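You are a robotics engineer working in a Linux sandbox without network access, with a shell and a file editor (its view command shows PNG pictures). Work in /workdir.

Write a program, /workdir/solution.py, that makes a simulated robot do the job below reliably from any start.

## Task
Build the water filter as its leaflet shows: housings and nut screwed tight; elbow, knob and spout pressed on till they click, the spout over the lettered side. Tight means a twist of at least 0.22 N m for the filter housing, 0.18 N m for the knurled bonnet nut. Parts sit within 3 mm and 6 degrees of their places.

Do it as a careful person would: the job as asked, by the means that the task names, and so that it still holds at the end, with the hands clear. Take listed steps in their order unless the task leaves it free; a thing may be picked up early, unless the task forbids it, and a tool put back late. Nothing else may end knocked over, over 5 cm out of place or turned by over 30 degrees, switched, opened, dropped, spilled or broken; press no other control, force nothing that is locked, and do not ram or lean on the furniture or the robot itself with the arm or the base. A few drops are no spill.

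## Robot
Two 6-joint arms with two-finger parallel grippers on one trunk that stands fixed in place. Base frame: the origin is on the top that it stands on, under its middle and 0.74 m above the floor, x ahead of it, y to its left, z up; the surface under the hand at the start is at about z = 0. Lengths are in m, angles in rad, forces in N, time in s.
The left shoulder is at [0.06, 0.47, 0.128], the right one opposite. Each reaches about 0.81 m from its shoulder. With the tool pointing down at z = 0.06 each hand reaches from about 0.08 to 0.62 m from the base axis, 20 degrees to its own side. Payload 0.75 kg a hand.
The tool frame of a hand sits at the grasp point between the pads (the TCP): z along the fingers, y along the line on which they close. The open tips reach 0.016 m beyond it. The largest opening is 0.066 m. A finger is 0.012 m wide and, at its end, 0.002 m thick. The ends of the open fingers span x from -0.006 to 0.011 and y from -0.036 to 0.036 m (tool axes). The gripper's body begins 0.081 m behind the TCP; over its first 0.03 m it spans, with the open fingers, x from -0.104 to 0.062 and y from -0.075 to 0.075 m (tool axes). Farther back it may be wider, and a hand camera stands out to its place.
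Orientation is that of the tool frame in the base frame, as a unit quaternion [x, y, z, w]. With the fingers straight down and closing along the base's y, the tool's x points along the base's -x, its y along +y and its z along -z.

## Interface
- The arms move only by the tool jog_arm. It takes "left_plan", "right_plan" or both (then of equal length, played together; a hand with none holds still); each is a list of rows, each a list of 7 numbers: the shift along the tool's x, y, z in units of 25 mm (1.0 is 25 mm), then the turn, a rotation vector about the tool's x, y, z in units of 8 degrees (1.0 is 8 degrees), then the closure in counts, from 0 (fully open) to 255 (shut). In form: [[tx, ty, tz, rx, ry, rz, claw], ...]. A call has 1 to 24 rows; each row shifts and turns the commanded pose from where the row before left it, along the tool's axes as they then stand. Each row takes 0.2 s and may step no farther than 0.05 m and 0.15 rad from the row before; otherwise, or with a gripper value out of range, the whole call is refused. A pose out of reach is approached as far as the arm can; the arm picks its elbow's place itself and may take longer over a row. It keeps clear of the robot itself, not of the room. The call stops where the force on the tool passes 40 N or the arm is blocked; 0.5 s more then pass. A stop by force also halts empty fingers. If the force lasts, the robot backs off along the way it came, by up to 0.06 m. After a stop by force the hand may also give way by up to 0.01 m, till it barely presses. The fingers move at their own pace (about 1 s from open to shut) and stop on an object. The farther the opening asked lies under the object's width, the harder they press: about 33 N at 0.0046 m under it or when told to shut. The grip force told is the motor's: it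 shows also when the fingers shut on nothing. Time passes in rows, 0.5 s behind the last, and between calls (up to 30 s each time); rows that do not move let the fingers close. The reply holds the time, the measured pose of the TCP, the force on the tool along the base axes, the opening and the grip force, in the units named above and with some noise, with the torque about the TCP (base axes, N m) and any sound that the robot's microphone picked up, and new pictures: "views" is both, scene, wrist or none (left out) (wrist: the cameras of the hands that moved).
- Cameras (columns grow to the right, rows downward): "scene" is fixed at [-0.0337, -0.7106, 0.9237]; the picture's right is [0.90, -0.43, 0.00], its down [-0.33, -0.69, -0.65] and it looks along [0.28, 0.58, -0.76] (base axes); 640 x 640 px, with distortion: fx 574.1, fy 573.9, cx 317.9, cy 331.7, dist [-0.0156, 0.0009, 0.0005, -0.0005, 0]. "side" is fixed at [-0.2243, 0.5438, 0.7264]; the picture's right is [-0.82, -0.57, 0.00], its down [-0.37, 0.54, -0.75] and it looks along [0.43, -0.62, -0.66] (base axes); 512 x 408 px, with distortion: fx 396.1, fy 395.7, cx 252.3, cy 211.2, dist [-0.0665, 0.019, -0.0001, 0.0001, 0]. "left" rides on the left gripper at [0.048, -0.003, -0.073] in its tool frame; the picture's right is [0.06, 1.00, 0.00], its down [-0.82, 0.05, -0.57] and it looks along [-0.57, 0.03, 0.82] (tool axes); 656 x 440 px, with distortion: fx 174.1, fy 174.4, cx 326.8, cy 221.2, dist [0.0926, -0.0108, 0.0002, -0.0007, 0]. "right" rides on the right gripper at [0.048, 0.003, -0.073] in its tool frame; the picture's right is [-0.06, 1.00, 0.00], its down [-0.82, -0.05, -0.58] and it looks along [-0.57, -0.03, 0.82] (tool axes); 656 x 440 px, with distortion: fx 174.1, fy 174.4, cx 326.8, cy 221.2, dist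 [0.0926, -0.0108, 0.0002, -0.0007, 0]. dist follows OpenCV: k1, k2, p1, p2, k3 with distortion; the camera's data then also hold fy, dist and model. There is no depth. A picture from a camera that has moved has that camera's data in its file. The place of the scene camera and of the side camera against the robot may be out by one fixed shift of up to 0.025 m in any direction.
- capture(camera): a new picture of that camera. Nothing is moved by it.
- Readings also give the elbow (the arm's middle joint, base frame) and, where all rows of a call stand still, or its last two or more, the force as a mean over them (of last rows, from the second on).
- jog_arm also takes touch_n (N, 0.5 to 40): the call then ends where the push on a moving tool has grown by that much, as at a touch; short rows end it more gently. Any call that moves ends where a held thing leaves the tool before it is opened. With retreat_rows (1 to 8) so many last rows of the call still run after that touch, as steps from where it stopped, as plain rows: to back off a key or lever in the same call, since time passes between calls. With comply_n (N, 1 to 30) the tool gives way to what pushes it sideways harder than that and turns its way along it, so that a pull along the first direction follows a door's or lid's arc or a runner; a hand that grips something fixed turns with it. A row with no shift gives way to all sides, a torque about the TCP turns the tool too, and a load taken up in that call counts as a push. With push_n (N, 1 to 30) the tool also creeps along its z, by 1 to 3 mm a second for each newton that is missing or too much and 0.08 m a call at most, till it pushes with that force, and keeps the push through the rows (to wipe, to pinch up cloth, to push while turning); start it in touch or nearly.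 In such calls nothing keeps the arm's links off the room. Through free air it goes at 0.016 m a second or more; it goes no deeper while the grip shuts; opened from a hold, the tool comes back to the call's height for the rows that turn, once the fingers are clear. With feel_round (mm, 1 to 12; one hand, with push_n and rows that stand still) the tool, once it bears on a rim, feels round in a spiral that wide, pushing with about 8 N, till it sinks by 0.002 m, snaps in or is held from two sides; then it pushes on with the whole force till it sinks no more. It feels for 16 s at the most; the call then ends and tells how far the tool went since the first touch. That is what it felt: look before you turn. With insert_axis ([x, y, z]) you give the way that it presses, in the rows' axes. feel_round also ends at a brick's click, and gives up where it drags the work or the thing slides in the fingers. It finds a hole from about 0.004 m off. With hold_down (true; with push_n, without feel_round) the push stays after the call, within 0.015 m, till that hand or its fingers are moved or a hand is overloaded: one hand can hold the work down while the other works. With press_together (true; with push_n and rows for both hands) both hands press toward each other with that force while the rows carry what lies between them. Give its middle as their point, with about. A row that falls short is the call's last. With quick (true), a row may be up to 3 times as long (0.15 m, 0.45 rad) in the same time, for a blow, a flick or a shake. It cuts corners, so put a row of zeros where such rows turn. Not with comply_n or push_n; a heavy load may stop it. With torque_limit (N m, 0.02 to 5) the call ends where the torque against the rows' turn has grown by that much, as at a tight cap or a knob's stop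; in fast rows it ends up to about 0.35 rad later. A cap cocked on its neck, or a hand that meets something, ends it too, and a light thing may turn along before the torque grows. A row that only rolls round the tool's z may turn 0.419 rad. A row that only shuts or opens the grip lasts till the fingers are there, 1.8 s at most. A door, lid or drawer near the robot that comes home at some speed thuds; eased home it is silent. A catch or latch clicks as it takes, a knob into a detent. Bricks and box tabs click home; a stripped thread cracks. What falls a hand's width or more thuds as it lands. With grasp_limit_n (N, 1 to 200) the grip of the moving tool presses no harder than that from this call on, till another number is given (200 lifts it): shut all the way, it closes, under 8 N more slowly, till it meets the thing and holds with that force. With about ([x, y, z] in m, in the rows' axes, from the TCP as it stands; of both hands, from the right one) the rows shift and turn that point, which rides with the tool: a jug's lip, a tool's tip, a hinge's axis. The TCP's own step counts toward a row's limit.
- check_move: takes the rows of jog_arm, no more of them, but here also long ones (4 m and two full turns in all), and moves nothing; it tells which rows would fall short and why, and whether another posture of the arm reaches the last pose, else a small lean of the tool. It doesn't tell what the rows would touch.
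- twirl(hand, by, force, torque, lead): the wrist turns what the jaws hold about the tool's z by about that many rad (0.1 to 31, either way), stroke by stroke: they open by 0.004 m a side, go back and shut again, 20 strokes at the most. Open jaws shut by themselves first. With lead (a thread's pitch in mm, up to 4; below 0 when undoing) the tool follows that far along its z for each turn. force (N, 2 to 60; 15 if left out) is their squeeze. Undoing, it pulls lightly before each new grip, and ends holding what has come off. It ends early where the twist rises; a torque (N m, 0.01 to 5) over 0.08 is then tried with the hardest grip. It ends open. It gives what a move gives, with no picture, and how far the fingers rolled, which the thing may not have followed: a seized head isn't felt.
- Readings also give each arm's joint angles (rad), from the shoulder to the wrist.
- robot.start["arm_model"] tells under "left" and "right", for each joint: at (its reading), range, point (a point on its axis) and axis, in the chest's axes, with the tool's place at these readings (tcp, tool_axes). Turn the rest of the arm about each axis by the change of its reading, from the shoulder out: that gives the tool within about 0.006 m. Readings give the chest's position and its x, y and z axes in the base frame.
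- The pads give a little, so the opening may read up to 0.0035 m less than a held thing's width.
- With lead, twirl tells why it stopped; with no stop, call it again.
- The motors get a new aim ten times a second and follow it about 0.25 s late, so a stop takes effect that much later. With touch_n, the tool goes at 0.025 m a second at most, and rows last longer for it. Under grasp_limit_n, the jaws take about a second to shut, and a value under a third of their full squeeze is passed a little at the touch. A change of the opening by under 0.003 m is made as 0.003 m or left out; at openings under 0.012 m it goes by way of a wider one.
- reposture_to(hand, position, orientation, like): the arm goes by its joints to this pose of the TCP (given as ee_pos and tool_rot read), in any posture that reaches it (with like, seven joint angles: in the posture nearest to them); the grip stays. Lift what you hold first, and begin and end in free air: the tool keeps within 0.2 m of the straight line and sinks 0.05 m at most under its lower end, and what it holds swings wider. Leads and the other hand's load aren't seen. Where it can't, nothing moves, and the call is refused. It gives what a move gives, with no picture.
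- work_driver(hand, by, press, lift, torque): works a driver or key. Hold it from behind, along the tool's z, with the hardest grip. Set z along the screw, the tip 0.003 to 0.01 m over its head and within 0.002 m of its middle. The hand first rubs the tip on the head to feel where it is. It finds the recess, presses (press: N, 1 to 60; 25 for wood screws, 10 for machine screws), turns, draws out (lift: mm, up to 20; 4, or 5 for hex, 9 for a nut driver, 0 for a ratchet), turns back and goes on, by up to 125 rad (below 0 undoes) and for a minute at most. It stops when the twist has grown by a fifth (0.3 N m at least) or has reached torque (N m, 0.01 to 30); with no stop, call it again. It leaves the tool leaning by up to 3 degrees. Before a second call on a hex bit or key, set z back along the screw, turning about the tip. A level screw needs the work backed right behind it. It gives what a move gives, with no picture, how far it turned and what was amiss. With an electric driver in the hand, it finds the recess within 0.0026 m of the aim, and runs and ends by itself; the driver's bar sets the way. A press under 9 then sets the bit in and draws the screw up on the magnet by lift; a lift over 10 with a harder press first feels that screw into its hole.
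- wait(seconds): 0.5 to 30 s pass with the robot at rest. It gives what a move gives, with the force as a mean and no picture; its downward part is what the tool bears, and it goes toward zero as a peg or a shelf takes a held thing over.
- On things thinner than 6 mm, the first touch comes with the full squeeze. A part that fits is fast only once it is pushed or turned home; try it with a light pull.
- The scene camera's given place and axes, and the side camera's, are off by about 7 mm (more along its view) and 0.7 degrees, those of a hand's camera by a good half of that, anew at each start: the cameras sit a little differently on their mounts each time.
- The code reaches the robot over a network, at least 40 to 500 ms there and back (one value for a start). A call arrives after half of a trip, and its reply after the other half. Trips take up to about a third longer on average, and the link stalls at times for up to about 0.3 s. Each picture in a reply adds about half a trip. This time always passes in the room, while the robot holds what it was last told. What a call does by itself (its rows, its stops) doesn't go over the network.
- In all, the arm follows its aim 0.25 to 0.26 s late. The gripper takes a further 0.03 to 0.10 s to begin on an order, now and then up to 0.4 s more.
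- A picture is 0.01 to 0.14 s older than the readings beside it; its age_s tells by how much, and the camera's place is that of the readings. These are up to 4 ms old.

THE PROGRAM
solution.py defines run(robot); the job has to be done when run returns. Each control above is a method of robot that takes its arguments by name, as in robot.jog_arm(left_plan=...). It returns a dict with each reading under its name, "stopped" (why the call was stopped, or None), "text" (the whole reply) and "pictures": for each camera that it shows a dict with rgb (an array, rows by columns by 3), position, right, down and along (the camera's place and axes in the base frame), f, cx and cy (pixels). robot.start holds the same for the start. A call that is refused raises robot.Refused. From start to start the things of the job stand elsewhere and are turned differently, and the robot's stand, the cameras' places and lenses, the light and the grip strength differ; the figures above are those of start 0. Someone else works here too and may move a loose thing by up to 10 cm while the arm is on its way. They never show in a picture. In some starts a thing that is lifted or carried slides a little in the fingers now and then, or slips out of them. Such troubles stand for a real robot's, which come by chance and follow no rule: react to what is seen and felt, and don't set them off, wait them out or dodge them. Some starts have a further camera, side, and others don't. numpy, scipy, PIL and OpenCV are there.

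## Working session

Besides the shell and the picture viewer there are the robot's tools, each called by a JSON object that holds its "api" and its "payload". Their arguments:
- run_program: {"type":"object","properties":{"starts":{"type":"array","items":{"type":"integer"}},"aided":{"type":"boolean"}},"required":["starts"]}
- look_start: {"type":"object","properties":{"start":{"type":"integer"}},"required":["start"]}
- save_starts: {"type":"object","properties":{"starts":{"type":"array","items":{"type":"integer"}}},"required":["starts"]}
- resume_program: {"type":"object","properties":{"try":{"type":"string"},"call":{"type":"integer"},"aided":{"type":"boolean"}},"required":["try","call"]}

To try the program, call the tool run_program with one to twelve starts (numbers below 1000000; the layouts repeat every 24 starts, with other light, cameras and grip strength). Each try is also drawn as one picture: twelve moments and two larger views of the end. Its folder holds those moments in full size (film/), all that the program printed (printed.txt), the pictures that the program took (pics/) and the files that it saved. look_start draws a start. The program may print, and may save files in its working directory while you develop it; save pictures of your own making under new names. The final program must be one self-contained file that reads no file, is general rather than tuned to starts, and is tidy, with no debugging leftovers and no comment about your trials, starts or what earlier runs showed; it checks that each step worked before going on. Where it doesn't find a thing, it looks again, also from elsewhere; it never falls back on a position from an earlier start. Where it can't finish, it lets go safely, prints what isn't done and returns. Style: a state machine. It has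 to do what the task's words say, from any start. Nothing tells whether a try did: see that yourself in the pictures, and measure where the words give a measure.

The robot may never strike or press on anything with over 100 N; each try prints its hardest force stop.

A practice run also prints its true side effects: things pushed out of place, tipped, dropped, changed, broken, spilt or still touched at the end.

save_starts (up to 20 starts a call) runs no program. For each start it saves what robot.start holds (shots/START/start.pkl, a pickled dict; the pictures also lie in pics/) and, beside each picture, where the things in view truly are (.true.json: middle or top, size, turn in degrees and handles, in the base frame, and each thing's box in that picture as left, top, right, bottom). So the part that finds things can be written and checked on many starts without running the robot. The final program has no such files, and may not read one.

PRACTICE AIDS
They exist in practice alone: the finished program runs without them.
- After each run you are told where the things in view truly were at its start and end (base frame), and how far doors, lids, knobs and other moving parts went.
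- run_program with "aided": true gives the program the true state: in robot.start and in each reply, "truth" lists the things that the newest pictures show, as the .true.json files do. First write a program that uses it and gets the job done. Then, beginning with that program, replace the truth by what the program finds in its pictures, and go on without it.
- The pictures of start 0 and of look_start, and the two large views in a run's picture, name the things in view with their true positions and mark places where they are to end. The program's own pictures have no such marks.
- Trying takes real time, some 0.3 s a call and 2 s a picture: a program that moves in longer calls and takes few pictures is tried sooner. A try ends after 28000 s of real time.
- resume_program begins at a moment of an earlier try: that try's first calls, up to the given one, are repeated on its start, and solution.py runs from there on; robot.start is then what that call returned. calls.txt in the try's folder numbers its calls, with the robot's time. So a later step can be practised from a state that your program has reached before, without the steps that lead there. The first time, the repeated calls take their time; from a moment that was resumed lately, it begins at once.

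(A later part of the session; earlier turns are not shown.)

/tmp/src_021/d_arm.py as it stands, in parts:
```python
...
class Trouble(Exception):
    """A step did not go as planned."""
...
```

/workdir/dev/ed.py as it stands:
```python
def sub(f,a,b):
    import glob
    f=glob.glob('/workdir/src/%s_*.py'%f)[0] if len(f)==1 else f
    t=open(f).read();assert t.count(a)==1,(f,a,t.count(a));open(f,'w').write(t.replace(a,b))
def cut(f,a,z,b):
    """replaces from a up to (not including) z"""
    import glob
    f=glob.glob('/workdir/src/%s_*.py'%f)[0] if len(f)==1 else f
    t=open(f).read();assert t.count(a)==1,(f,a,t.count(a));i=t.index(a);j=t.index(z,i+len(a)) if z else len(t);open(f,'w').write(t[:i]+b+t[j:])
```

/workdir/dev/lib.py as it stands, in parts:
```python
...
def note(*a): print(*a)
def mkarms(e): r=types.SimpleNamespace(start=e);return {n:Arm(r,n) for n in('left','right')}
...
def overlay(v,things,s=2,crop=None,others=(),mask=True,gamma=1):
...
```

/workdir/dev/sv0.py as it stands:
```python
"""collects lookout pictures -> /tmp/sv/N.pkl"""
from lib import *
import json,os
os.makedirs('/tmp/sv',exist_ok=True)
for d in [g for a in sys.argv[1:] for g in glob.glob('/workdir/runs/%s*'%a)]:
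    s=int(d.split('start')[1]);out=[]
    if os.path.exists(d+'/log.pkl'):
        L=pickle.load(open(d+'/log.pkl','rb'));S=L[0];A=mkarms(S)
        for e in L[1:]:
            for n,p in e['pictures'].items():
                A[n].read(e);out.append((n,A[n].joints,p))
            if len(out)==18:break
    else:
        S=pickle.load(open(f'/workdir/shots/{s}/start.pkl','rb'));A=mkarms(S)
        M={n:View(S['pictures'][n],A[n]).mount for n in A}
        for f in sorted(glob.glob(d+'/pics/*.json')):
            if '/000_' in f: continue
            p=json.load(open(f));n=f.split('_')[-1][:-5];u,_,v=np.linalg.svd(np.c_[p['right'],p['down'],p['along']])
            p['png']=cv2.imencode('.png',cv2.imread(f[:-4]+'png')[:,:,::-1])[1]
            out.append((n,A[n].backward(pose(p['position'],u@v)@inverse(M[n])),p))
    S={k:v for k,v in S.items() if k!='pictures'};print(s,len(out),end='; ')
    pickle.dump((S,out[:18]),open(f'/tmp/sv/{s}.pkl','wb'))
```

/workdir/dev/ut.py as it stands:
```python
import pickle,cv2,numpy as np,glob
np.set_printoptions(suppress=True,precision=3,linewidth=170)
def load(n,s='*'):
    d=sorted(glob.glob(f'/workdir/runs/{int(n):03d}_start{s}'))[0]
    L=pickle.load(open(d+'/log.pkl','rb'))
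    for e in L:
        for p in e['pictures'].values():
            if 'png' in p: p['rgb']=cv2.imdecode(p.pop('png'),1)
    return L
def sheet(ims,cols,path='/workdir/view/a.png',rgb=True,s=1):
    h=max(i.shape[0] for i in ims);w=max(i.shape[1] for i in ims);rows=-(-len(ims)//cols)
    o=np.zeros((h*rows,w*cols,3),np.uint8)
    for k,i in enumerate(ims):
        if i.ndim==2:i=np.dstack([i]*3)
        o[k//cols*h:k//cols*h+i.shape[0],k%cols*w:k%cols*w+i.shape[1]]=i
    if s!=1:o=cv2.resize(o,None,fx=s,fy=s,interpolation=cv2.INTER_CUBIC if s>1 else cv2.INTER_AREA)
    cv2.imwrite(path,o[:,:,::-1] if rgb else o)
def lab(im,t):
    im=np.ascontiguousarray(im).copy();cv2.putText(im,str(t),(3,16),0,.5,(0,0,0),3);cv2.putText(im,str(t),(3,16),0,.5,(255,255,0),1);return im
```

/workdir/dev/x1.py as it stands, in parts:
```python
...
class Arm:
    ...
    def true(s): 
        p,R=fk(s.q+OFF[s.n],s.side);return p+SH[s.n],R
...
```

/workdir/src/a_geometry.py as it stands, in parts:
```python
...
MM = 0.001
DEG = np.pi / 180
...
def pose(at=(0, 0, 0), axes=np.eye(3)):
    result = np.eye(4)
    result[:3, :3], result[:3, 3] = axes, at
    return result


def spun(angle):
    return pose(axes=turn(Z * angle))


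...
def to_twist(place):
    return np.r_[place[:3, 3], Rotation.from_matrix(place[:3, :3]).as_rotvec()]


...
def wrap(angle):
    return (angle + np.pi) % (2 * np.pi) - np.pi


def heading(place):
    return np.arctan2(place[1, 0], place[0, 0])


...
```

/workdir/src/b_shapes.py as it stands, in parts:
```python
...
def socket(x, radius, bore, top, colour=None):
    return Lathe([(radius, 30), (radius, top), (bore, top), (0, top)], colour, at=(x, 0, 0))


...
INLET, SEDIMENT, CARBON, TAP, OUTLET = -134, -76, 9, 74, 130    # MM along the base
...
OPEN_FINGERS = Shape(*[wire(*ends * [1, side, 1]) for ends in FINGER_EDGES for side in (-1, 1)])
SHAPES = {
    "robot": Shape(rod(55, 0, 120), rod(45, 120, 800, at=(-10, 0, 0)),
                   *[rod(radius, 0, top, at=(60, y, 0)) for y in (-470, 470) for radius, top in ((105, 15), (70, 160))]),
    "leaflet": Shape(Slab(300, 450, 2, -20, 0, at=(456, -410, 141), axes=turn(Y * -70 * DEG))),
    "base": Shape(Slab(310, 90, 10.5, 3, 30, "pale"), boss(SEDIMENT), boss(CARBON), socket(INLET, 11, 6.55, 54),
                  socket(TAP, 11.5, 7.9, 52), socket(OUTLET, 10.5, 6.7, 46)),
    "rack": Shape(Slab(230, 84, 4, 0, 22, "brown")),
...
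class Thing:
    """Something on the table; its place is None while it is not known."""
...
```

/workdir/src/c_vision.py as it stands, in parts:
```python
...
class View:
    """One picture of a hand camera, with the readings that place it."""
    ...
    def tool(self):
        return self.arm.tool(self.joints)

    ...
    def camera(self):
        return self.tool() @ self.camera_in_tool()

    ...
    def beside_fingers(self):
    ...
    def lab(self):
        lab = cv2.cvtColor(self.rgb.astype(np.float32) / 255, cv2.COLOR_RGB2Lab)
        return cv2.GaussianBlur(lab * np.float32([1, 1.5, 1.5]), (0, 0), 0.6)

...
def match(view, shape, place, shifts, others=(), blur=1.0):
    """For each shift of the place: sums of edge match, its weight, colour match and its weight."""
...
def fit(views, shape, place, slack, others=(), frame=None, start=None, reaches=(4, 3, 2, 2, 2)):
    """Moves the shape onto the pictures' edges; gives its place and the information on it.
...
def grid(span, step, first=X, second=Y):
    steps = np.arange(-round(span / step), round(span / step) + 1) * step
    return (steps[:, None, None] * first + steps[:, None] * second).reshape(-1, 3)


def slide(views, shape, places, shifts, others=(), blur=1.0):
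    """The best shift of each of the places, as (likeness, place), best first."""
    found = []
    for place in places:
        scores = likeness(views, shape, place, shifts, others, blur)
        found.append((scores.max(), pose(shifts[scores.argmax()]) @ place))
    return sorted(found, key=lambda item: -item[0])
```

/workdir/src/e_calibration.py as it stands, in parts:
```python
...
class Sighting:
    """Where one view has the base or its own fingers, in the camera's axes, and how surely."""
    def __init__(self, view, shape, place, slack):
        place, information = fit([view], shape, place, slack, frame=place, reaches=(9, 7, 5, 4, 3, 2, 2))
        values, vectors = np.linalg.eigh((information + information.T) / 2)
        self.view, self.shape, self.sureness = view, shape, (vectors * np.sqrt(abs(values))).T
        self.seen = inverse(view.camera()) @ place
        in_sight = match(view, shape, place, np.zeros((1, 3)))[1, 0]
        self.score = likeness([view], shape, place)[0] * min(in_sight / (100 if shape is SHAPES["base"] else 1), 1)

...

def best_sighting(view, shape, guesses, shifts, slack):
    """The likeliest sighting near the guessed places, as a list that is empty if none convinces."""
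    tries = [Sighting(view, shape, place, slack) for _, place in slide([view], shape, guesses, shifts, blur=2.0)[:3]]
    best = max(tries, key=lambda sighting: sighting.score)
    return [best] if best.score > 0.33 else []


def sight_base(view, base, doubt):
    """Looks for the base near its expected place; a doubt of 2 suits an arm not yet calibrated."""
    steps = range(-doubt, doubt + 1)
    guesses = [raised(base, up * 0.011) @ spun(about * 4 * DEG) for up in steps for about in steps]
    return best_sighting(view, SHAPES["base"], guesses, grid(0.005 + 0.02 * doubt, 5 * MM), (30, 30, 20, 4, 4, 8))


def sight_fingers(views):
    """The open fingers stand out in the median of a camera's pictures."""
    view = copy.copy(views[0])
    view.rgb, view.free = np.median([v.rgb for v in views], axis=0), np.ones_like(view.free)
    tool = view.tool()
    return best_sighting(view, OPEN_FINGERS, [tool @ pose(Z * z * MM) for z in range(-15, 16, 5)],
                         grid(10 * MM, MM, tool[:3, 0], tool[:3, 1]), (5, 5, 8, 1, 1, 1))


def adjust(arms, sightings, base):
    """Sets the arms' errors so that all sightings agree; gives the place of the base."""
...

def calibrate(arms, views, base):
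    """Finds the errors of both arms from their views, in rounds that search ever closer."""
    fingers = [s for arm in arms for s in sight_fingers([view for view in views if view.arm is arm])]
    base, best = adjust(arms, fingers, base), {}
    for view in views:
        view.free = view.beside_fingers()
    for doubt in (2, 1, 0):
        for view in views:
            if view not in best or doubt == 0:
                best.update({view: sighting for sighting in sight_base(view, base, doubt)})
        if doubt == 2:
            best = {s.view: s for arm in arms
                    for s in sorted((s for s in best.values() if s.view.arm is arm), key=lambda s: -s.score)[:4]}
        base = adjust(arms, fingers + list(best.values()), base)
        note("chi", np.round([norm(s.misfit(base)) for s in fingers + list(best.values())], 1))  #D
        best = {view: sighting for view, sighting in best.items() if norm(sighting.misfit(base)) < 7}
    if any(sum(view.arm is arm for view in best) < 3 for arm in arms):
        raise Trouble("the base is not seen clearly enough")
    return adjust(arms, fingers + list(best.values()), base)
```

{"api": "run_program", "payload": {"starts": [1,15,19,20,22,23], "aided": true}}

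```text
start 1: the program ran to its end; ended at 100 s after 52 calls; force stops 0; side effects: none; picture: runs/022_start1/film.png
truly, at the start (base frame, m): filter base middle [0.191, -0.062, 0.028], turned -106.0 degrees; green check valve middle [0.067, 0.09, 0.006], turned -59.0 degrees; red gasket middle [0.161, 0.307, 0.014], turned -90.0 degrees; pleated sediment cartridge middle [0.194, 0.138, 0.043], turned -72.0 degrees; cartridge stopper middle [0.279, -0.402, 0.024], turned -84.0 degrees; red gasket middle [0.161, 0.215, 0.014], turned -90.0 degrees; carbon cartridge middle [0.267, 0.283, 0.043], turned -129.0 degrees; cartridge stopper middle [0.281, -0.452, 0.024], turned -84.0 degrees; brass valve core middle [0.066, -0.356, 0.023], turned -72.0 degrees; spout collar middle [0.147, -0.288, 0.008], turned -127.0 degrees; inlet elbow middle [0.277, -0.335, 0.029], turned -95.0 degrees; filter housing middle [0.351, 0.129, 0.065], turned -122.0 degrees; filter housing middle [0.361, 0.291, 0.065], turned -73.0 degrees; knurled bonnet nut middle [0.347, -0.237, 0.007], turned -84.0 degrees; blue tap knob middle [0.352, -0.409, 0.012], turned -101.0 degrees; gooseneck spout middle [0.254, -0.479, 0.072], turned -101.0 degrees
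truly, at the end (base frame, m): filter base middle [0.191, -0.062, 0.028], turned -106.0 degrees; green check valve middle [0.067, 0.09, 0.006], turned -59.0 degrees; red gasket middle [0.161, 0.307, 0.014], turned -90.0 degrees; pleated sediment cartridge middle [0.194, 0.138, 0.043], turned -72.0 degrees; cartridge stopper middle [0.279, -0.402, 0.024], turned -84.0 degrees; red gasket middle [0.161, 0.215, 0.014], turned -90.0 degrees; carbon cartridge middle [0.267, 0.283, 0.043], turned -129.0 degrees; cartridge stopper middle [0.281, -0.452, 0.024], turned -84.0 degrees; brass valve core middle [0.066, -0.356, 0.023], turned -72.0 degrees; spout collar middle [0.147, -0.288, 0.008], turned -127.0 degrees; inlet elbow middle [0.277, -0.335, 0.029], turned -95.0 degrees; filter housing middle [0.351, 0.129, 0.065], turned -122.0 degrees; filter housing middle [0.361, 0.291, 0.065], turned -73.0 degrees; knurled bonnet nut middle [0.347, -0.237, 0.007], turned -84.0 degrees; blue tap knob middle [0.352, -0.409, 0.012], turned -101.0 degrees; gooseneck spout middle [0.254, -0.479, 0.072], turned -101.0 degrees

start 15: the program ran to its end; ended at 102 s after 52 calls; force stops 0; side effects: none; picture: runs/022_start15/film.png
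truly, at the start (base frame, m): filter base middle [0.21, -0.058, 0.028], turned -92.0 degrees; green check valve middle [0.097, 0.031, 0.006], turned -54.0 degrees; red gasket middle [0.007, 0.211, 0.014], turned -73.0 degrees; pleated sediment cartridge middle [0.23, 0.182, 0.043], turned -94.0 degrees; cartridge stopper middle [0.255, -0.432, 0.024], turned -87.0 degrees; red gasket middle [0.033, 0.123, 0.014], turned -73.0 degrees; carbon cartridge middle [0.313, 0.201, 0.043], turned -104.0 degrees; cartridge stopper middle [0.292, -0.508, 0.033], turned -146.0 degrees; brass valve core middle [0.048, -0.248, 0.023], turned -96.0 degrees; spout collar middle [0.132, -0.278, 0.008], turned -102.0 degrees; inlet elbow middle [0.246, -0.466, 0.03], turned 106.0 degrees; filter housing middle [0.407, 0.188, 0.065], turned -100.0 degrees; filter housing middle [0.335, 0.281, 0.065], turned -107.0 degrees; knurled bonnet nut middle [0.334, -0.251, 0.007], turned -82.0 degrees; blue tap knob middle [0.329, -0.312, 0.012], turned -90.0 degrees; gooseneck spout middle [0.232, -0.536, 0.021], turned -158.0 degrees
truly, at the end (base frame, m): filter base middle [0.21, -0.058, 0.028], turned -92.0 degrees; green check valve middle [0.097, 0.031, 0.006], turned -54.0 degrees; red gasket middle [0.007, 0.211, 0.014], turned -73.0 degrees; pleated sediment cartridge middle [0.23, 0.182, 0.043], turned -94.0 degrees; cartridge stopper middle [0.255, -0.432, 0.024], turned -87.0 degrees; red gasket middle [0.033, 0.123, 0.014], turned -73.0 degrees; carbon cartridge middle [0.313, 0.201, 0.043], turned -104.0 degrees; cartridge stopper middle [0.292, -0.508, 0.033], turned -146.0 degrees; brass valve core middle [0.048, -0.248, 0.023], turned -96.0 degrees; spout collar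 middle [0.132, -0.278, 0.008], turned -102.0 degrees; inlet elbow middle [0.246, -0.466, 0.03], turned 106.0 degrees; filter housing middle [0.407, 0.188, 0.065], turned -100.0 degrees; filter housing middle [0.335, 0.281, 0.065], turned -107.0 degrees; knurled bonnet nut middle [0.334, -0.251, 0.007], turned -82.0 degrees; blue tap knob middle [0.329, -0.312, 0.012], turned -90.0 degrees; gooseneck spout middle [0.232, -0.536, 0.021], turned -158.0 degrees

start 19: the program ran to its end; ended at 95 s after 52 calls; force stops 0; side effects: none; picture: runs/022_start19/film.png
truly, at the start (base frame, m): filter base middle [0.134, -0.046, 0.028], turned -95.0 degrees; green check valve middle [0.091, 0.144, 0.006], turned -98.0 degrees; red gasket middle [0.101, 0.329, 0.014], turned -86.0 degrees; pleated sediment cartridge middle [0.341, 0.151, 0.043], turned -66.0 degrees; cartridge stopper middle [0.251, -0.392, 0.024], turned -84.0 degrees; red gasket middle [0.107, 0.237, 0.014], turned -86.0 degrees; carbon cartridge middle [0.295, 0.258, 0.043], turned -97.0 degrees; cartridge stopper middle [0.256, -0.442, 0.024], turned -84.0 degrees; brass valve core middle [0.161, -0.38, 0.023], turned -86.0 degrees; spout collar middle [0.272, -0.128, 0.008], turned -55.0 degrees; inlet elbow middle [0.244, -0.325, 0.029], turned -84.0 degrees; filter housing middle [0.292, 0.055, 0.065], turned -57.0 degrees; filter housing middle [0.396, 0.237, 0.065], turned -64.0 degrees; knurled bonnet nut middle [0.337, -0.187, 0.007], turned -116.0 degrees; blue tap knob middle [0.331, -0.249, 0.012], turned -83.0 degrees; gooseneck spout middle [0.237, -0.509, 0.071], turned -68.0 degrees
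truly, at the end (base frame, m): filter base middle [0.134, -0.046, 0.028], turned -95.0 degrees; green check valve middle [0.091, 0.144, 0.006], turned -98.0 degrees; red gasket middle [0.101, 0.329, 0.014], turned -86.0 degrees; pleated sediment cartridge middle [0.341, 0.151, 0.043], turned -66.0 degrees; cartridge stopper middle [0.251, -0.392, 0.024], turned -84.0 degrees; red gasket middle [0.107, 0.237, 0.014], turned -86.0 degrees; carbon cartridge middle [0.295, 0.258, 0.043], turned -97.0 degrees; cartridge stopper middle [0.256, -0.442, 0.024], turned -84.0 degrees; brass valve core middle [0.161, -0.38, 0.023], turned -86.0 degrees; spout collar middle [0.272, -0.128, 0.008], turned -55.0 degrees; inlet elbow middle [0.244, -0.325, 0.029], turned -84.0 degrees; filter housing middle [0.292, 0.055, 0.065], turned -57.0 degrees; filter housing middle [0.396, 0.237, 0.065], turned -64.0 degrees; knurled bonnet nut middle [0.337, -0.187, 0.007], turned -116.0 degrees; blue tap knob middle [0.331, -0.249, 0.012], turned -83.0 degrees; gooseneck spout middle [0.237, -0.509, 0.071], turned -68.0 degrees

start 20: the program ran to its end; ended at 111 s after 52 calls; force stops 0; side effects: none; picture: runs/022_start20/film.png
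truly, at the start (base frame, m): filter base middle [0.17, -0.055, 0.028], turned -76.0 degrees; green check valve middle [0.042, 0.077, 0.006], turned -107.0 degrees; red gasket middle [0.057, 0.235, 0.014], turned -112.0 degrees; pleated sediment cartridge middle [0.201, 0.164, 0.043], turned -63.0 degrees; cartridge stopper middle [0.255, -0.392, 0.024], turned -86.0 degrees; red gasket middle [0.023, 0.149, 0.014], turned -112.0 degrees; carbon cartridge middle [0.257, 0.271, 0.043], turned -99.0 degrees; cartridge stopper middle [0.258, -0.442, 0.024], turned -87.0 degrees; brass valve core middle [0.046, -0.282, 0.023], turned -85.0 degrees; spout collar middle [0.041, -0.156, 0.008], turned -99.0 degrees; inlet elbow middle [0.253, -0.324, 0.029], turned -97.0 degrees; filter housing middle [0.351, 0.127, 0.065], turned -58.0 degrees; filter housing middle [0.451, 0.221, 0.065], turned -65.0 degrees; knurled bonnet nut middle [0.312, -0.192, 0.007], turned -62.0 degrees; blue tap knob middle [0.339, -0.301, 0.012], turned -106.0 degrees; gooseneck spout middle [0.24, -0.478, 0.072], turned -128.0 degrees
truly, at the end (base frame, m): filter base middle [0.17, -0.055, 0.028], turned -76.0 degrees; green check valve middle [0.042, 0.077, 0.006], turned -107.0 degrees; red gasket middle [0.057, 0.235, 0.014], turned -112.0 degrees; pleated sediment cartridge middle [0.201, 0.164, 0.043], turned -63.0 degrees; cartridge stopper middle [0.255, -0.392, 0.024], turned -86.0 degrees; red gasket middle [0.023, 0.149, 0.014], turned -112.0 degrees; carbon cartridge middle [0.257, 0.271, 0.043], turned -99.0 degrees; cartridge stopper middle [0.258, -0.442, 0.024], turned -87.0 degrees; brass valve core middle [0.046, -0.282, 0.023], turned -85.0 degrees; spout collar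 middle [0.041, -0.156, 0.008], turned -99.0 degrees; inlet elbow middle [0.253, -0.324, 0.029], turned -97.0 degrees; filter housing middle [0.351, 0.127, 0.065], turned -58.0 degrees; filter housing middle [0.451, 0.221, 0.065], turned -65.0 degrees; knurled bonnet nut middle [0.312, -0.192, 0.007], turned -62.0 degrees; blue tap knob middle [0.339, -0.301, 0.012], turned -106.0 degrees; gooseneck spout middle [0.24, -0.478, 0.072], turned -128.0 degrees

start 22: the program ran to its end; ended at 102 s after 52 calls; force stops 0; side effects: none; picture: runs/022_start22/film.png
truly, at the start (base frame, m): filter base middle [0.167, -0.046, 0.028], turned -71.0 degrees; green check valve middle [-0.013, 0.092, 0.006], turned -96.0 degrees; red gasket middle [-0.022, 0.292, 0.014], turned -85.0 degrees; pleated sediment cartridge middle [0.055, 0.174, 0.043], turned -99.0 degrees; cartridge stopper middle [0.206, -0.331, 0.024], turned -90.0 degrees; red gasket middle [-0.014, 0.2, 0.014], turned -85.0 degrees; carbon cartridge middle [0.163, 0.261, 0.043], turned -82.0 degrees; cartridge stopper middle [0.205, -0.381, 0.024], turned -90.0 degrees; brass valve core middle [0.13, -0.345, 0.023], turned -107.0 degrees; spout collar middle [0.036, -0.19, 0.008], turned -103.0 degrees; inlet elbow middle [0.206, -0.263, 0.029], turned -90.0 degrees; filter housing middle [0.361, 0.166, 0.065], turned -63.0 degrees; filter housing middle [0.276, 0.274, 0.065], turned -56.0 degrees; knurled bonnet nut middle [0.294, -0.263, 0.007], turned -82.0 degrees; blue tap knob middle [0.28, -0.353, 0.012], turned -92.0 degrees; gooseneck spout middle [0.184, -0.436, 0.072], turned -90.0 degrees
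truly, at the end (base frame, m): filter base middle [0.167, -0.046, 0.028], turned -71.0 degrees; green check valve middle [-0.013, 0.092, 0.006], turned -96.0 degrees; red gasket middle [-0.022, 0.292, 0.014], turned -85.0 degrees; pleated sediment cartridge middle [0.055, 0.174, 0.043], turned -99.0 degrees; cartridge stopper middle [0.206, -0.331, 0.024], turned -90.0 degrees; red gasket middle [-0.014, 0.2, 0.014], turned -85.0 degrees; carbon cartridge middle [0.163, 0.261, 0.043], turned -82.0 degrees; cartridge stopper middle [0.205, -0.381, 0.024], turned -90.0 degrees; brass valve core middle [0.13, -0.345, 0.023], turned -107.0 degrees; spout collar middle [0.036, -0.19, 0.008], turned -103.0 degrees; inlet elbow middle [0.206, -0.263, 0.029], turned -90.0 degrees; filter housing middle [0.361, 0.166, 0.065], turned -63.0 degrees; filter housing middle [0.276, 0.274, 0.065], turned -56.0 degrees; knurled bonnet nut middle [0.294, -0.263, 0.007], turned -82.0 degrees; blue tap knob middle [0.28, -0.353, 0.012], turned -92.0 degrees; gooseneck spout middle [0.184, -0.436, 0.072], turned -90.0 degrees

start 23: the program ran to its end; ended at 114 s after 52 calls; force stops 0; side effects: none; picture: runs/022_start23/film.png
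truly, at the start (base frame, m): filter base middle [0.218, -0.053, 0.028], turned -109.0 degrees; green check valve middle [0.025, 0.072, 0.006], turned -97.0 degrees; red gasket middle [0.047, 0.313, 0.014], turned -58.0 degrees; pleated sediment cartridge middle [0.211, 0.214, 0.043], turned -62.0 degrees; cartridge stopper middle [0.22, -0.391, 0.024], turned -80.0 degrees; red gasket middle [0.095, 0.235, 0.014], turned -58.0 degrees; carbon cartridge middle [0.316, 0.261, 0.043], turned -68.0 degrees; cartridge stopper middle [0.217, -0.44, 0.024], turned -82.0 degrees; brass valve core middle [0.029, -0.237, 0.023], turned -87.0 degrees; spout collar middle [0.078, -0.282, 0.008], turned -79.0 degrees; inlet elbow middle [0.225, -0.323, 0.029], turned -89.0 degrees; filter housing middle [0.365, 0.165, 0.065], turned -83.0 degrees; filter housing middle [0.237, 0.344, 0.065], turned -73.0 degrees; knurled bonnet nut middle [0.348, -0.202, 0.007], turned -84.0 degrees; blue tap knob middle [0.338, -0.32, 0.012], turned -98.0 degrees; gooseneck spout middle [0.192, -0.489, 0.072], turned -106.0 degrees
truly, at the end (base frame, m): filter base middle [0.218, -0.053, 0.028], turned -109.0 degrees; green check valve middle [0.025, 0.072, 0.006], turned -97.0 degrees; red gasket middle [0.047, 0.313, 0.014], turned -58.0 degrees; pleated sediment cartridge middle [0.211, 0.214, 0.043], turned -62.0 degrees; cartridge stopper middle [0.22, -0.391, 0.024], turned -80.0 degrees; red gasket middle [0.095, 0.235, 0.014], turned -58.0 degrees; carbon cartridge middle [0.316, 0.261, 0.043], turned -68.0 degrees; cartridge stopper middle [0.217, -0.44, 0.024], turned -82.0 degrees; brass valve core middle [0.029, -0.237, 0.023], turned -87.0 degrees; spout collar middle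 [0.078, -0.282, 0.008], turned -79.0 degrees; inlet elbow middle [0.225, -0.323, 0.029], turned -89.0 degrees; filter housing middle [0.365, 0.165, 0.065], turned -83.0 degrees; filter housing middle [0.237, 0.344, 0.065], turned -73.0 degrees; knurled bonnet nut middle [0.348, -0.202, 0.007], turned -84.0 degrees; blue tap knob middle [0.338, -0.32, 0.012], turned -98.0 degrees; gooseneck spout middle [0.192, -0.489, 0.072], turned -106.0 degrees
```

```bash
cd /workdir/dev && export OMP_NUM_THREADS=1 OPENBLAS_NUM_THREADS=1 && grep CHECK ../runs/022_start1/notes.txt | cut -c1-520; python sv0.py 022; python - <<'E'
from lib import *
ims=[]
for s in(15,1):
    L=load(22,s);P=[p['rgb'] for e in L for p in e['pictures'].values()][-4:]
    ims+=[cv2.resize(p[:280,170:490],None,fx=1.5,fy=1.5,interpolation=cv2.INTER_CUBIC) for p in P]
    print([(t['name'][-7:],t['centre'],t['yaw'],t['tilt'],t['foot_top_z']) for t in L[-1]['truth'] if t['centre'][1]<-.42])
sheet(ims,4)
E
```

```text
[38] CHECK [0.1, -0.2, 0.03] 0 0 0.2 {'stopped': None, 'text': 'every row is in reach', 'every row is in reach': '', 'pictures': {}}
[38] CHECK [0.06, -0.33, 0.03] 90 -20 0.2 {'stopped': None, 'text': "right hand would fall short: row 3 (row 3: the arm would meet the robot's body; short by 0.033 m and 0.0 rad; no clear posture reaches the last pose from here; it does with the tool turned by [-0.262, 0.0, 0.0] rad about the base axes)", 'right hand would fall short': "row 3 (row 3: the arm would meet the robot's body; short by 0.033 m and 0.0 rad; no clear posture reaches the last pose from here; it does with the tool turned by [-0.262, 0.0, 0.0]
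[38] CHECK [0.06, -0.33, 0.03] -90 0 0.2 {'stopped': None, 'text': 'right hand would fall short: row 1, 2, 3 (row 1: joint 6 at its end (1 is at the shoulder); short by 0.01 m and 0.087 rad; no clear posture reaches the last pose from here; it does with the tool turned by [-0.192, -0.192, 0.0] rad about the base axes)', 'right hand would fall short': 'row 1, 2, 3 (row 1: joint 6 at its end (1 is at the shoulder); short by 0.01 m and 0.087 rad; no clear posture reaches the last pose from here; it does with the tool 
[38] CHECK [0.06, -0.33, 0.03] 0 0 0.2 {'stopped': None, 'text': "right hand would fall short: row 2, 3 (row 2: the arm would meet the robot's body; short by 0.038 m and 0.0 rad; no clear posture reaches the last pose from here)", 'right hand would fall short': "row 2, 3 (row 2: the arm would meet the robot's body; short by 0.038 m and 0.0 rad; no clear posture reaches the last pose from here)", 'pictures': {}}
[38] CHECK [0.06, -0.4, 0.03] 0 0 0.2 {'stopped': None, 'text': "right hand would fall short: row 2, 3 (row 2: the arm would meet the robot's body; short by 0.072 m and 0.0 rad; no clear posture reaches the last pose from here)", 'right hand would fall short': "row 2, 3 (row 2: the arm would meet the robot's body; short by 0.072 m and 0.0 rad; no clear posture reaches the last pose from here)", 'pictures': {}}
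[38] CHECK [0.03, -0.02, 0.1] 0 0 0.2 {'stopped': None, 'text': "right hand would fall short: row 2, 3 (row 2: the arm would meet the robot's body; short by 0.017 m and 0.0 rad; no clear posture reaches the last pose from here)", 'right hand would fall short': "row 2, 3 (row 2: the arm would meet the robot's body; short by 0.017 m and 0.0 rad; no clear posture reaches the last pose from here)", 'pictures': {}}
[38] CHECK [0.7, 0, 0.03] 0 0 0.3 {'stopped': None, 'text': 'right hand would fall short: row 1, 2, 3 (row 1: the arm is stretched; short by 0.333 m and 1.501 rad; no clear posture reaches the last pose from here)', 'right hand would fall short': 'row 1, 2, 3 (row 1: the arm is stretched; short by 0.333 m and 1.501 rad; no clear posture reaches the last pose from here)', 'pictures': {}}
[38] CHECK [0.2, -0.2, -0.02] 0 0 0.2 {'stopped': None, 'text': 'every row is in reach', 'every row is in reach': '', 'pictures': {}}
23 18; 15 18; 1 18; 19 18; 20 18; 22 18; [('stopper', [0.255, -0.432, 0.024], -87.0, 0, [0.013, 0.035]), ('stopper', [0.292, -0.508, 0.033], -146.0, 48, [0.012, 0.054]), ('t elbow', [0.246, -0.466, 0.03], 106.0, 90, [0.02, 0.041]), ('k spout', [0.232, -0.536, 0.021], -158.0, 89, [-0.012, 0.053])]
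[('stopper', [0.281, -0.452, 0.024], -84.0, 0, [0.013, 0.035]), ('k spout', [0.254, -0.479, 0.072], -101.0, 26, [0.001, 0.143])]
```

View /workdir/view/a.png

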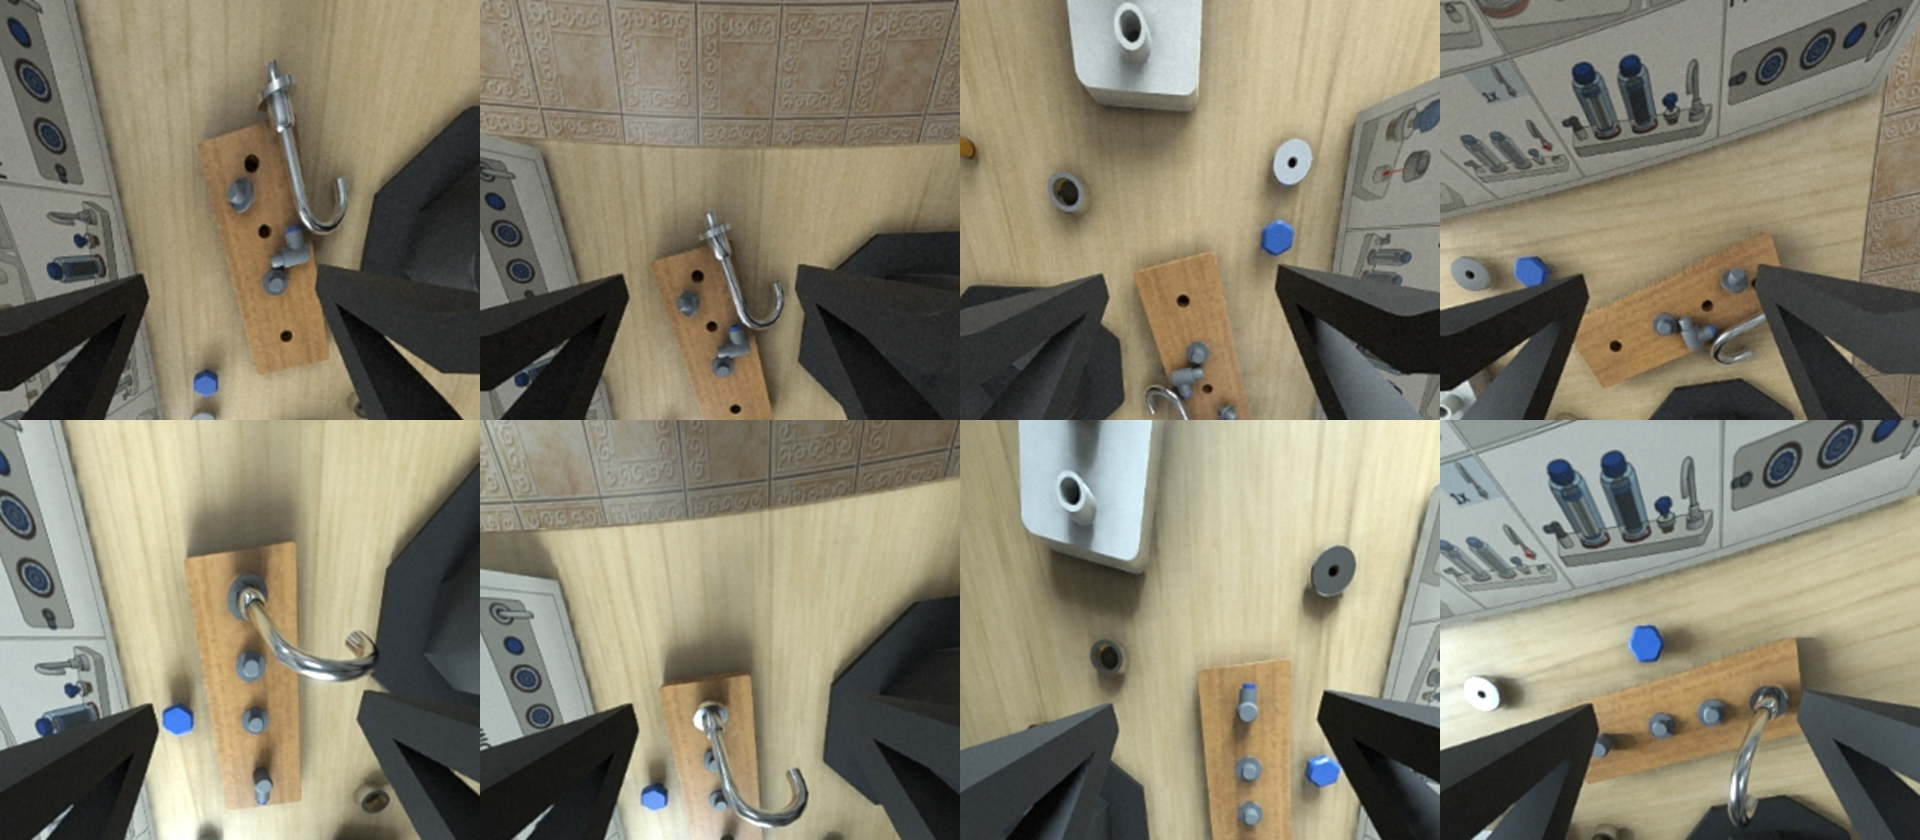

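```bash
cd /workdir/dev && export OMP_NUM_THREADS=1 OPENBLAS_NUM_THREADS=1 && python - <<'E'
from ed import *
sub('b','socket(TAP, 11.5, 7.9, 52)','socket(TAP, 11.5, 7.9, 52, "brass")')
sub('e','''def sight_fingers(views):''','''def spot_base(views):
    """The rough place of the base, by the view that shows it best."""
    guesses = [pose([0.2, 0, 0]) @ spun(angle) for angle in np.arange(0, 360, 7.5) * DEG]
    found = [sighting for view in views
             for sighting in best_sighting(view, SHAPES["base"], guesses, grid(0.15, 10 * MM), (30, 30, 20, 4, 4, 8), 3.0)]
    note("spot base", np.round([s.score for s in found], 2))  #D
    if not found:
        raise Trouble("the base is not seen")
    best = max(found, key=lambda sighting: sighting.score)
    return best.view.camera() @ best.seen


def sight_fingers(views):''')
sub('e','def best_sighting(view, shape, guesses, shifts, slack):','def best_sighting(view, shape, guesses, shifts, slack, blur=2.0):')
sub('e','guesses, shifts, blur=2.0)[:3]]','guesses, shifts, blur=blur)[:3]]')
E
cat >> lib.py <<'E'
NAMES={'base':'filter base','rack':'fittings rack','check valve':'green check valve','elbow':'inlet elbow','gasket':'red gasket','sediment cartridge':'pleated sediment cartridge','carbon cartridge':'carbon cartridge','stopper':'cartridge stopper','housing':'filter housing','valve core':'brass valve core','bonnet nut':'knurled bonnet nut','knob':'blue tap knob','collar':'spout collar','spout':'gooseneck spout'}
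def survey(s,cal=True):
    import json,os
    S,P=pickle.load(open(f'/tmp/sv/{s}.pkl','rb'));A=mkarms(S);V=[];base=None
    if cal:
        base,E=pickle.load(open(f'/tmp/sv/{s}.cal','rb'))
        for a,e in zip(A.values(),E):a.errors=e
    for n,q,p in P: A[n].joints=q;A[n].gap=.066;p['rgb']=cv2.imdecode(p['png'],1);V.append(View(p,A[n]))
    T=[]
    for f in glob.glob(f'/workdir/shots/{s%24}/pics/*.true.json'):
        for t in json.load(open(f))['things']:
            if all(o['centre']!=t['centre'] for o in T):T.append(t)
    return list(A.values()),V,base,T
def starts(): return sorted(int(f[8:-4]) for f in glob.glob('/tmp/sv/*.pkl'))
E
cat > sv1.py <<'E'
from lib import *
import lib,multiprocessing as mp
def one(s):
    out=[];lib.note=lambda *a:out.append(a)
    A,V,_,T=survey(s,False);t=T[[t['name'] for t in T].index('filter base')];t0=time.time();r=''
    for i in (0,7,9,16):
        try: b=spot_base([V[i]]);r+=' %.2f %s %d |'%(out[-1][1][0],np.round((b[:2,3]-t['centre'][:2])/MM).astype(int),wrap(heading(b)-t['yaw']*DEG)/DEG)
        except Trouble: r+=' none |'
    return '%d%s %.0fs'%(s,r,time.time()-t0)
for r in mp.Pool(2).imap(one,starts()): print(r)
E
python sv1.py
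```

```text
1 0.37 [4 7] 0 | 0.35 [-20   4] 0 | 0.42 [11 20] 0 | 0.38 [22  1] 0 | 9s
2 none | 0.35 [ 0 11] -1 | 0.41 [ 10 -12] 1 | 0.42 [ 3 -3] 2 | 9s
3 none | none | 0.48 [-92 -29] -1 | 0.34 [ 1 -8] 1 | 9s
4 0.50 [-9 -2] 2 | 0.39 [-8 -4] 1 | 0.48 [-3 -2] 2 | none | 8s
5 none | 0.38 [-1  2] -1 | 0.44 [4 2] 2 | 0.44 [-14  10] 1 | 8s
6 0.38 [-2 10] 0 | 0.44 [7 6] -1 | none | 0.39 [-11   5] 0 | 9s
7 0.52 [4 2] -1 | 0.49 [-3  6] -1 | 0.39 [-6 -5] -1 | none | 7s
8 0.42 [-12   0] -1 | 0.43 [-12  -3] -2 | none | 0.41 [-13  -2] 3 | 7s
9 0.49 [ -5 -15] 1 | 0.47 [ -4 -15] 1 | 0.35 [  8 -11] -3 | 0.43 [-3 -3] -1 | 7s
10 0.43 [ 4 -4] 1 | 0.42 [-2  1] 1 | 0.47 [ 22 -11] -3 | none | 7s
11 0.41 [-5 13] 0 | 0.46 [-2 13] 0 | none | 0.38 [  3 -10] 2 | 8s
12 none | 0.44 [ -1 -15] 2 | 0.46 [  8 -15] 2 | 0.43 [ -7 -14] 3 | 8s
13 0.57 [ -1 -11] 0 | 0.47 [  8 -11] 1 | 0.46 [  1 -11] 1 | 0.44 [-4  1] 1 | 8s
14 none | 0.42 [-7  3] -3 | none | 0.41 [-2 -4] 1 | 6s
15 0.50 [4 0] 3 | 0.38 [-7  5] 1 | 0.46 [1 6] -4 | 0.45 [0 9] -4 | 7s
16 0.53 [-5 12] 1 | 0.43 [ 1 18] 0 | 0.39 [0 5] 0 | 0.40 [-4  9] 0 | 8s
17 0.37 [ 8 -4] 2 | 0.40 [14  4] 3 | 0.49 [7 4] 1 | 0.45 [-3  5] 0 | 7s
18 none | 0.40 [ -3 -24] 3 | none | none | 7s
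19 0.43 [-6 -1] 3 | 0.42 [0 5] 1 | none | 0.37 [-11  12] 0 | 8s
20 0.54 [-3  8] -1 | 0.41 [6 9] -1 | 0.42 [24  9] 0 | none | 8s
22 none | 0.44 [-3 14] -1 | none | 0.42 [-11   8] 0 | 8s
23 0.46 [ 5 -4] 3 | 0.48 [ 5 -1] 3 | 0.48 [-2  2] -1 | none | 8s
```

```bash
cd /workdir/dev && export OMP_NUM_THREADS=1 OPENBLAS_NUM_THREADS=1 && python - <<'E'
from lib import *
ims=[]
for s,i in((3,9),(3,0),(3,7),(18,0),(18,9),(18,16),(14,0),(22,9),(2,0)):
    A,V,_,T=survey(s,False);v=V[i];S=SHAPES['base']
    g=[pose([0.2, 0, 0]) @ spun(angle) for angle in np.arange(0, 360, 7.5) * DEG]
    c=slide([v],S,g,grid(.15,.01),blur=3.)[:3];tr=[Sighting(v,S,p,(30,30,20,4,4,8)) for _,p in c];b=max(tr,key=lambda t:t.score);P=v.camera()@b.seen
    m=match(v,S,P,np.zeros((1,3)))[:,0]
    ims.append(lab(overlay(v,[Thing('base',P)],1)[:230],'%d/%d %.2f e%.2f c%.2f '%(s,i,b.score,m[0]/m[1],m[2]/m[3])+str(np.round([x[0] for x in c],2))))
sheet(ims,3)
E
```

```text
(no output)
```

View /workdir/view/a.png

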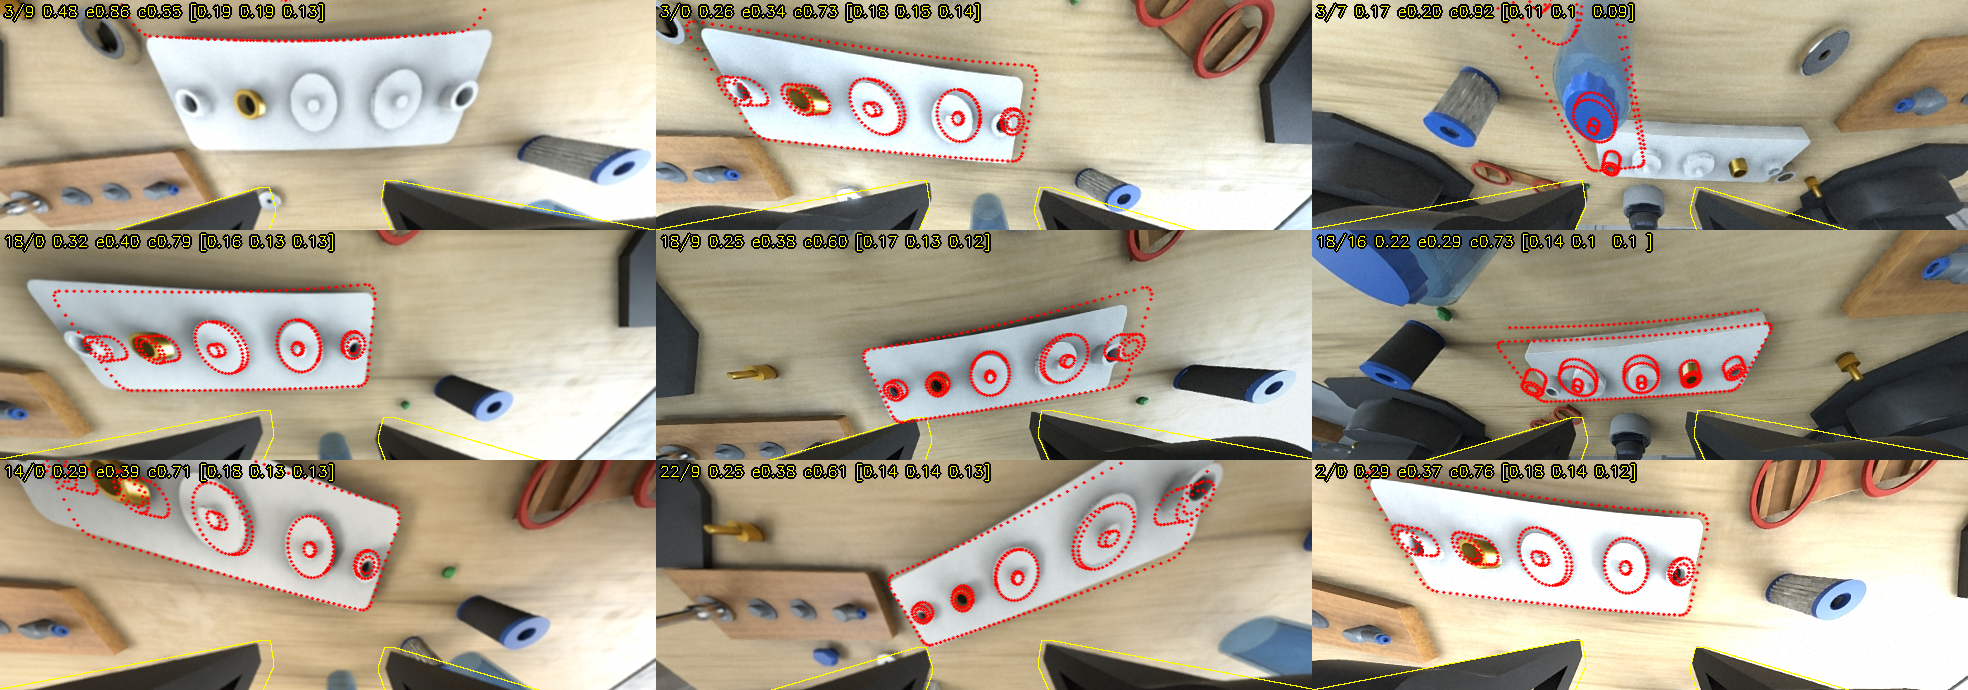

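```bash
cd /workdir/dev && export OMP_NUM_THREADS=1 OPENBLAS_NUM_THREADS=1 && python - <<'E'
from ed import *
cut('e','def spot_base(views):','def sight_fingers','''def spot_base(views):
    """The rough place of the base, from the views over the middle of the table."""
    views = sorted(views, key=lambda view: abs(view.tool()[1, 3]))[:6]
    guesses = [pose([0.2, 0, 0]) @ spun(angle) for angle in np.arange(0, 180, 6) * DEG]
    _, place = slide(views, SHAPES["base"], guesses, grid(0.15, 12 * MM), blur=5.0)[0]
    ways = [place, place @ spun(np.pi)]
    scores = [sum(sighting.score for view in views for sighting in sight_base(view, way, 2)) for way in ways]
    note("spot base", np.round(scores, 2))  #D
    return ways[np.argmax(scores)]


''')
sub('e','def best_sighting(view, shape, guesses, shifts, slack, blur=2.0):','def best_sighting(view, shape, guesses, shifts, slack):')
sub('e','guesses, shifts, blur=blur)[:3]]','guesses, shifts, blur=2.0)[:3]]')
sub('e','''        place, information = fit([view], shape, place, slack, frame=place, reaches=(9, 7, 5, 4, 3, 2, 2))
''','''        reaches = (20, 20, 16, 12) * (shape is not OPEN_FINGERS) + (9, 7, 5, 4, 3, 2, 2)
        place, information = fit([view], shape, place, slack, frame=place, reaches=reaches)
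''')
sub('e','def calibrate(arms, views, base):','def calibrate(arms, views):')
sub('e','''    base, best = adjust(arms, fingers, base), {}
    for view in views:
        view.free = view.beside_fingers()
''','''    adjust(arms, fingers, pose())
    for view in views:
        view.free = view.beside_fingers()
    base, best = spot_base(views), {}
    note("rough", to_twist(base), len(fingers))  #D
''')
E
cat > sv1.py <<'E'
from lib import *
import lib,multiprocessing as mp
def one(s):
    out=[];lib.note=lambda *a:out.append(a)
    A,V,_,T=survey(s,False);t=T[[t['name'] for t in T].index('filter base')];t0=time.time()
    try: b=calibrate(A,V)
    except Trouble: return '%d FAIL %s'%(s,out)
    pickle.dump((b,[a.errors for a in A]),open(f'/tmp/sv/{s}.cal','wb'));r=out[1][1]
    return '%d %s f%d rough %s %d final %s %.1f n %s chi %.1f %.0fs'%(s,out[0][1],out[1][2],np.round((r[:2]-t['centre'][:2])/MM).astype(int),wrap(r[5]-t['yaw']*DEG)/DEG,np.round((b[:2,3]-t['centre'][:2])/MM).astype(int),wrap(heading(b)-t['yaw']*DEG)/DEG,[(len(o[1]),int((o[1]>7).sum())) for o in out[2:]],np.median(out[-1][1]),time.time()-t0)
for r in mp.Pool(2).imap(one,list(map(int,sys.argv[1:])) or starts()): print(r)
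E
python sv1.py
```

```text
1 FAIL [('spot base', array([0.53, 0.  ])), ('rough', array([0.212, 0.012, 0.   , 0.   , 0.   , 1.361]), 2), ('chi', array([ 0.5,  0.7, 47.2, 21.6,  0.8])), ('chi', array([ 0.5,  0.7,  0.8, 48.2, 21.7])), ('chi', array([ 0.5,  0.8,  1.6, 59.8, 17.5]))]
2 [0.   2.57] f2 rough [ 1 -1] -1 final [3 0] -0.2 n [(10, 0), (17, 1), (17, 1)] chi 1.4 26s
3 [0.   1.39] f2 rough [ 5 57] 0 final [ 3 -1] 0.7 n [(7, 2), (18, 0), (18, 0)] chi 1.6 27s
4 [0.   3.04] f2 rough [-1  4] 0 final [0 2] -0.1 n [(10, 1), (17, 3), (17, 3)] chi 1.4 26s
5 [0.  2.6] f2 rough [-4 -3] 0 final [-2  0] 0.3 n [(10, 1), (17, 3), (17, 3)] chi 1.6 25s
6 [0.   0.81] f2 rough [-6 67] 0 final [ 2 -3] -0.1 n [(10, 2), (18, 2), (18, 2)] chi 1.4 26s
7 [0.   2.99] f2 rough [ 3 -6] 2 final [ 1 -1] -0.1 n [(10, 1), (18, 1), (18, 1)] chi 1.2 24s
8 [0.33 2.81] f2 rough [-15 -10] -1 final [-2  1] -0.2 n [(10, 3), (18, 3), (18, 3)] chi 1.3 24s
9 [0.   2.92] f2 rough [-6 -7] 1 final [-3  4] 0.7 n [(10, 1), (18, 2), (18, 2)] chi 1.1 24s
10 [0.35 2.93] f2 rough [ 9 -9] 0 final [-1  3] 0.6 n [(10, 4), (17, 3), (17, 4)] chi 2.6 26s
11 [0.   2.79] f2 rough [-2 -6] 1 final [ 8 -1] -0.6 n [(10, 0), (18, 1), (18, 1)] chi 1.1 26s
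12 [0.   2.87] f2 rough [ -4 -18] 0 final [1 3] 0.6 n [(10, 0), (18, 0), (18, 1)] chi 1.2 26s
13 [0.   2.79] f2 rough [-19  48] 3 final [-1  0] 0.7 n [(10, 1), (18, 0), (18, 0)] chi 1.2 27s
14 [0.   2.82] f2 rough [0 5] 4 final [3 2] -0.3 n [(10, 1), (18, 2), (18, 2)] chi 1.5 26s
15 FAIL [('spot base', array([0.54, 0.  ])), ('rough', array([0.212, 0.012, 0.   , 0.   , 0.   , 1.466]), 2), ('chi', array([ 0.4,  1.5, 57.2,  2.6, 55.2,  1.3])), ('chi', array([ 0.3,  1.4,  2.5,  1. , 27.3, 24. ])), ('chi', array([ 0.4,  1.3,  2.3,  1.2, 62.9]))]
16 [0.53 2.96] f2 rough [-2 11] 3 final [1 0] -0.8 n [(10, 0), (18, 1), (18, 1)] chi 1.9 26s
17 [0.46 1.83] f2 rough [15 62] 2 final [-3  0] -0.4 n [(10, 2), (18, 1), (18, 1)] chi 1.2 25s
18 [0.   2.71] f2 rough [ 17 -19] 4 final [-1  5] 1.4 n [(10, 1), (18, 1), (18, 1)] chi 1.8 24s
19 [0.  0.4] f2 rough [-6 70] 0 final [0 1] -0.2 n [(9, 1), (18, 1), (18, 1)] chi 1.8 28s
20 [0.   1.47] f2 rough [-6 67] 4 final [-1  2] -0.5 n [(6, 0), (17, 1), (17, 0)] chi 1.4 28s
22 [0.34 0.38] f2 rough [-27  70] 0 final [-1 -1] -0.7 n [(10, 3), (18, 1), (18, 1)] chi 1.7 28s
23 [0.53 0.84] f2 rough [18 65] 1 final [-3  0] 0.4 n [(10, 3), (19, 3), (18, 1)] chi 1.5 28s
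```

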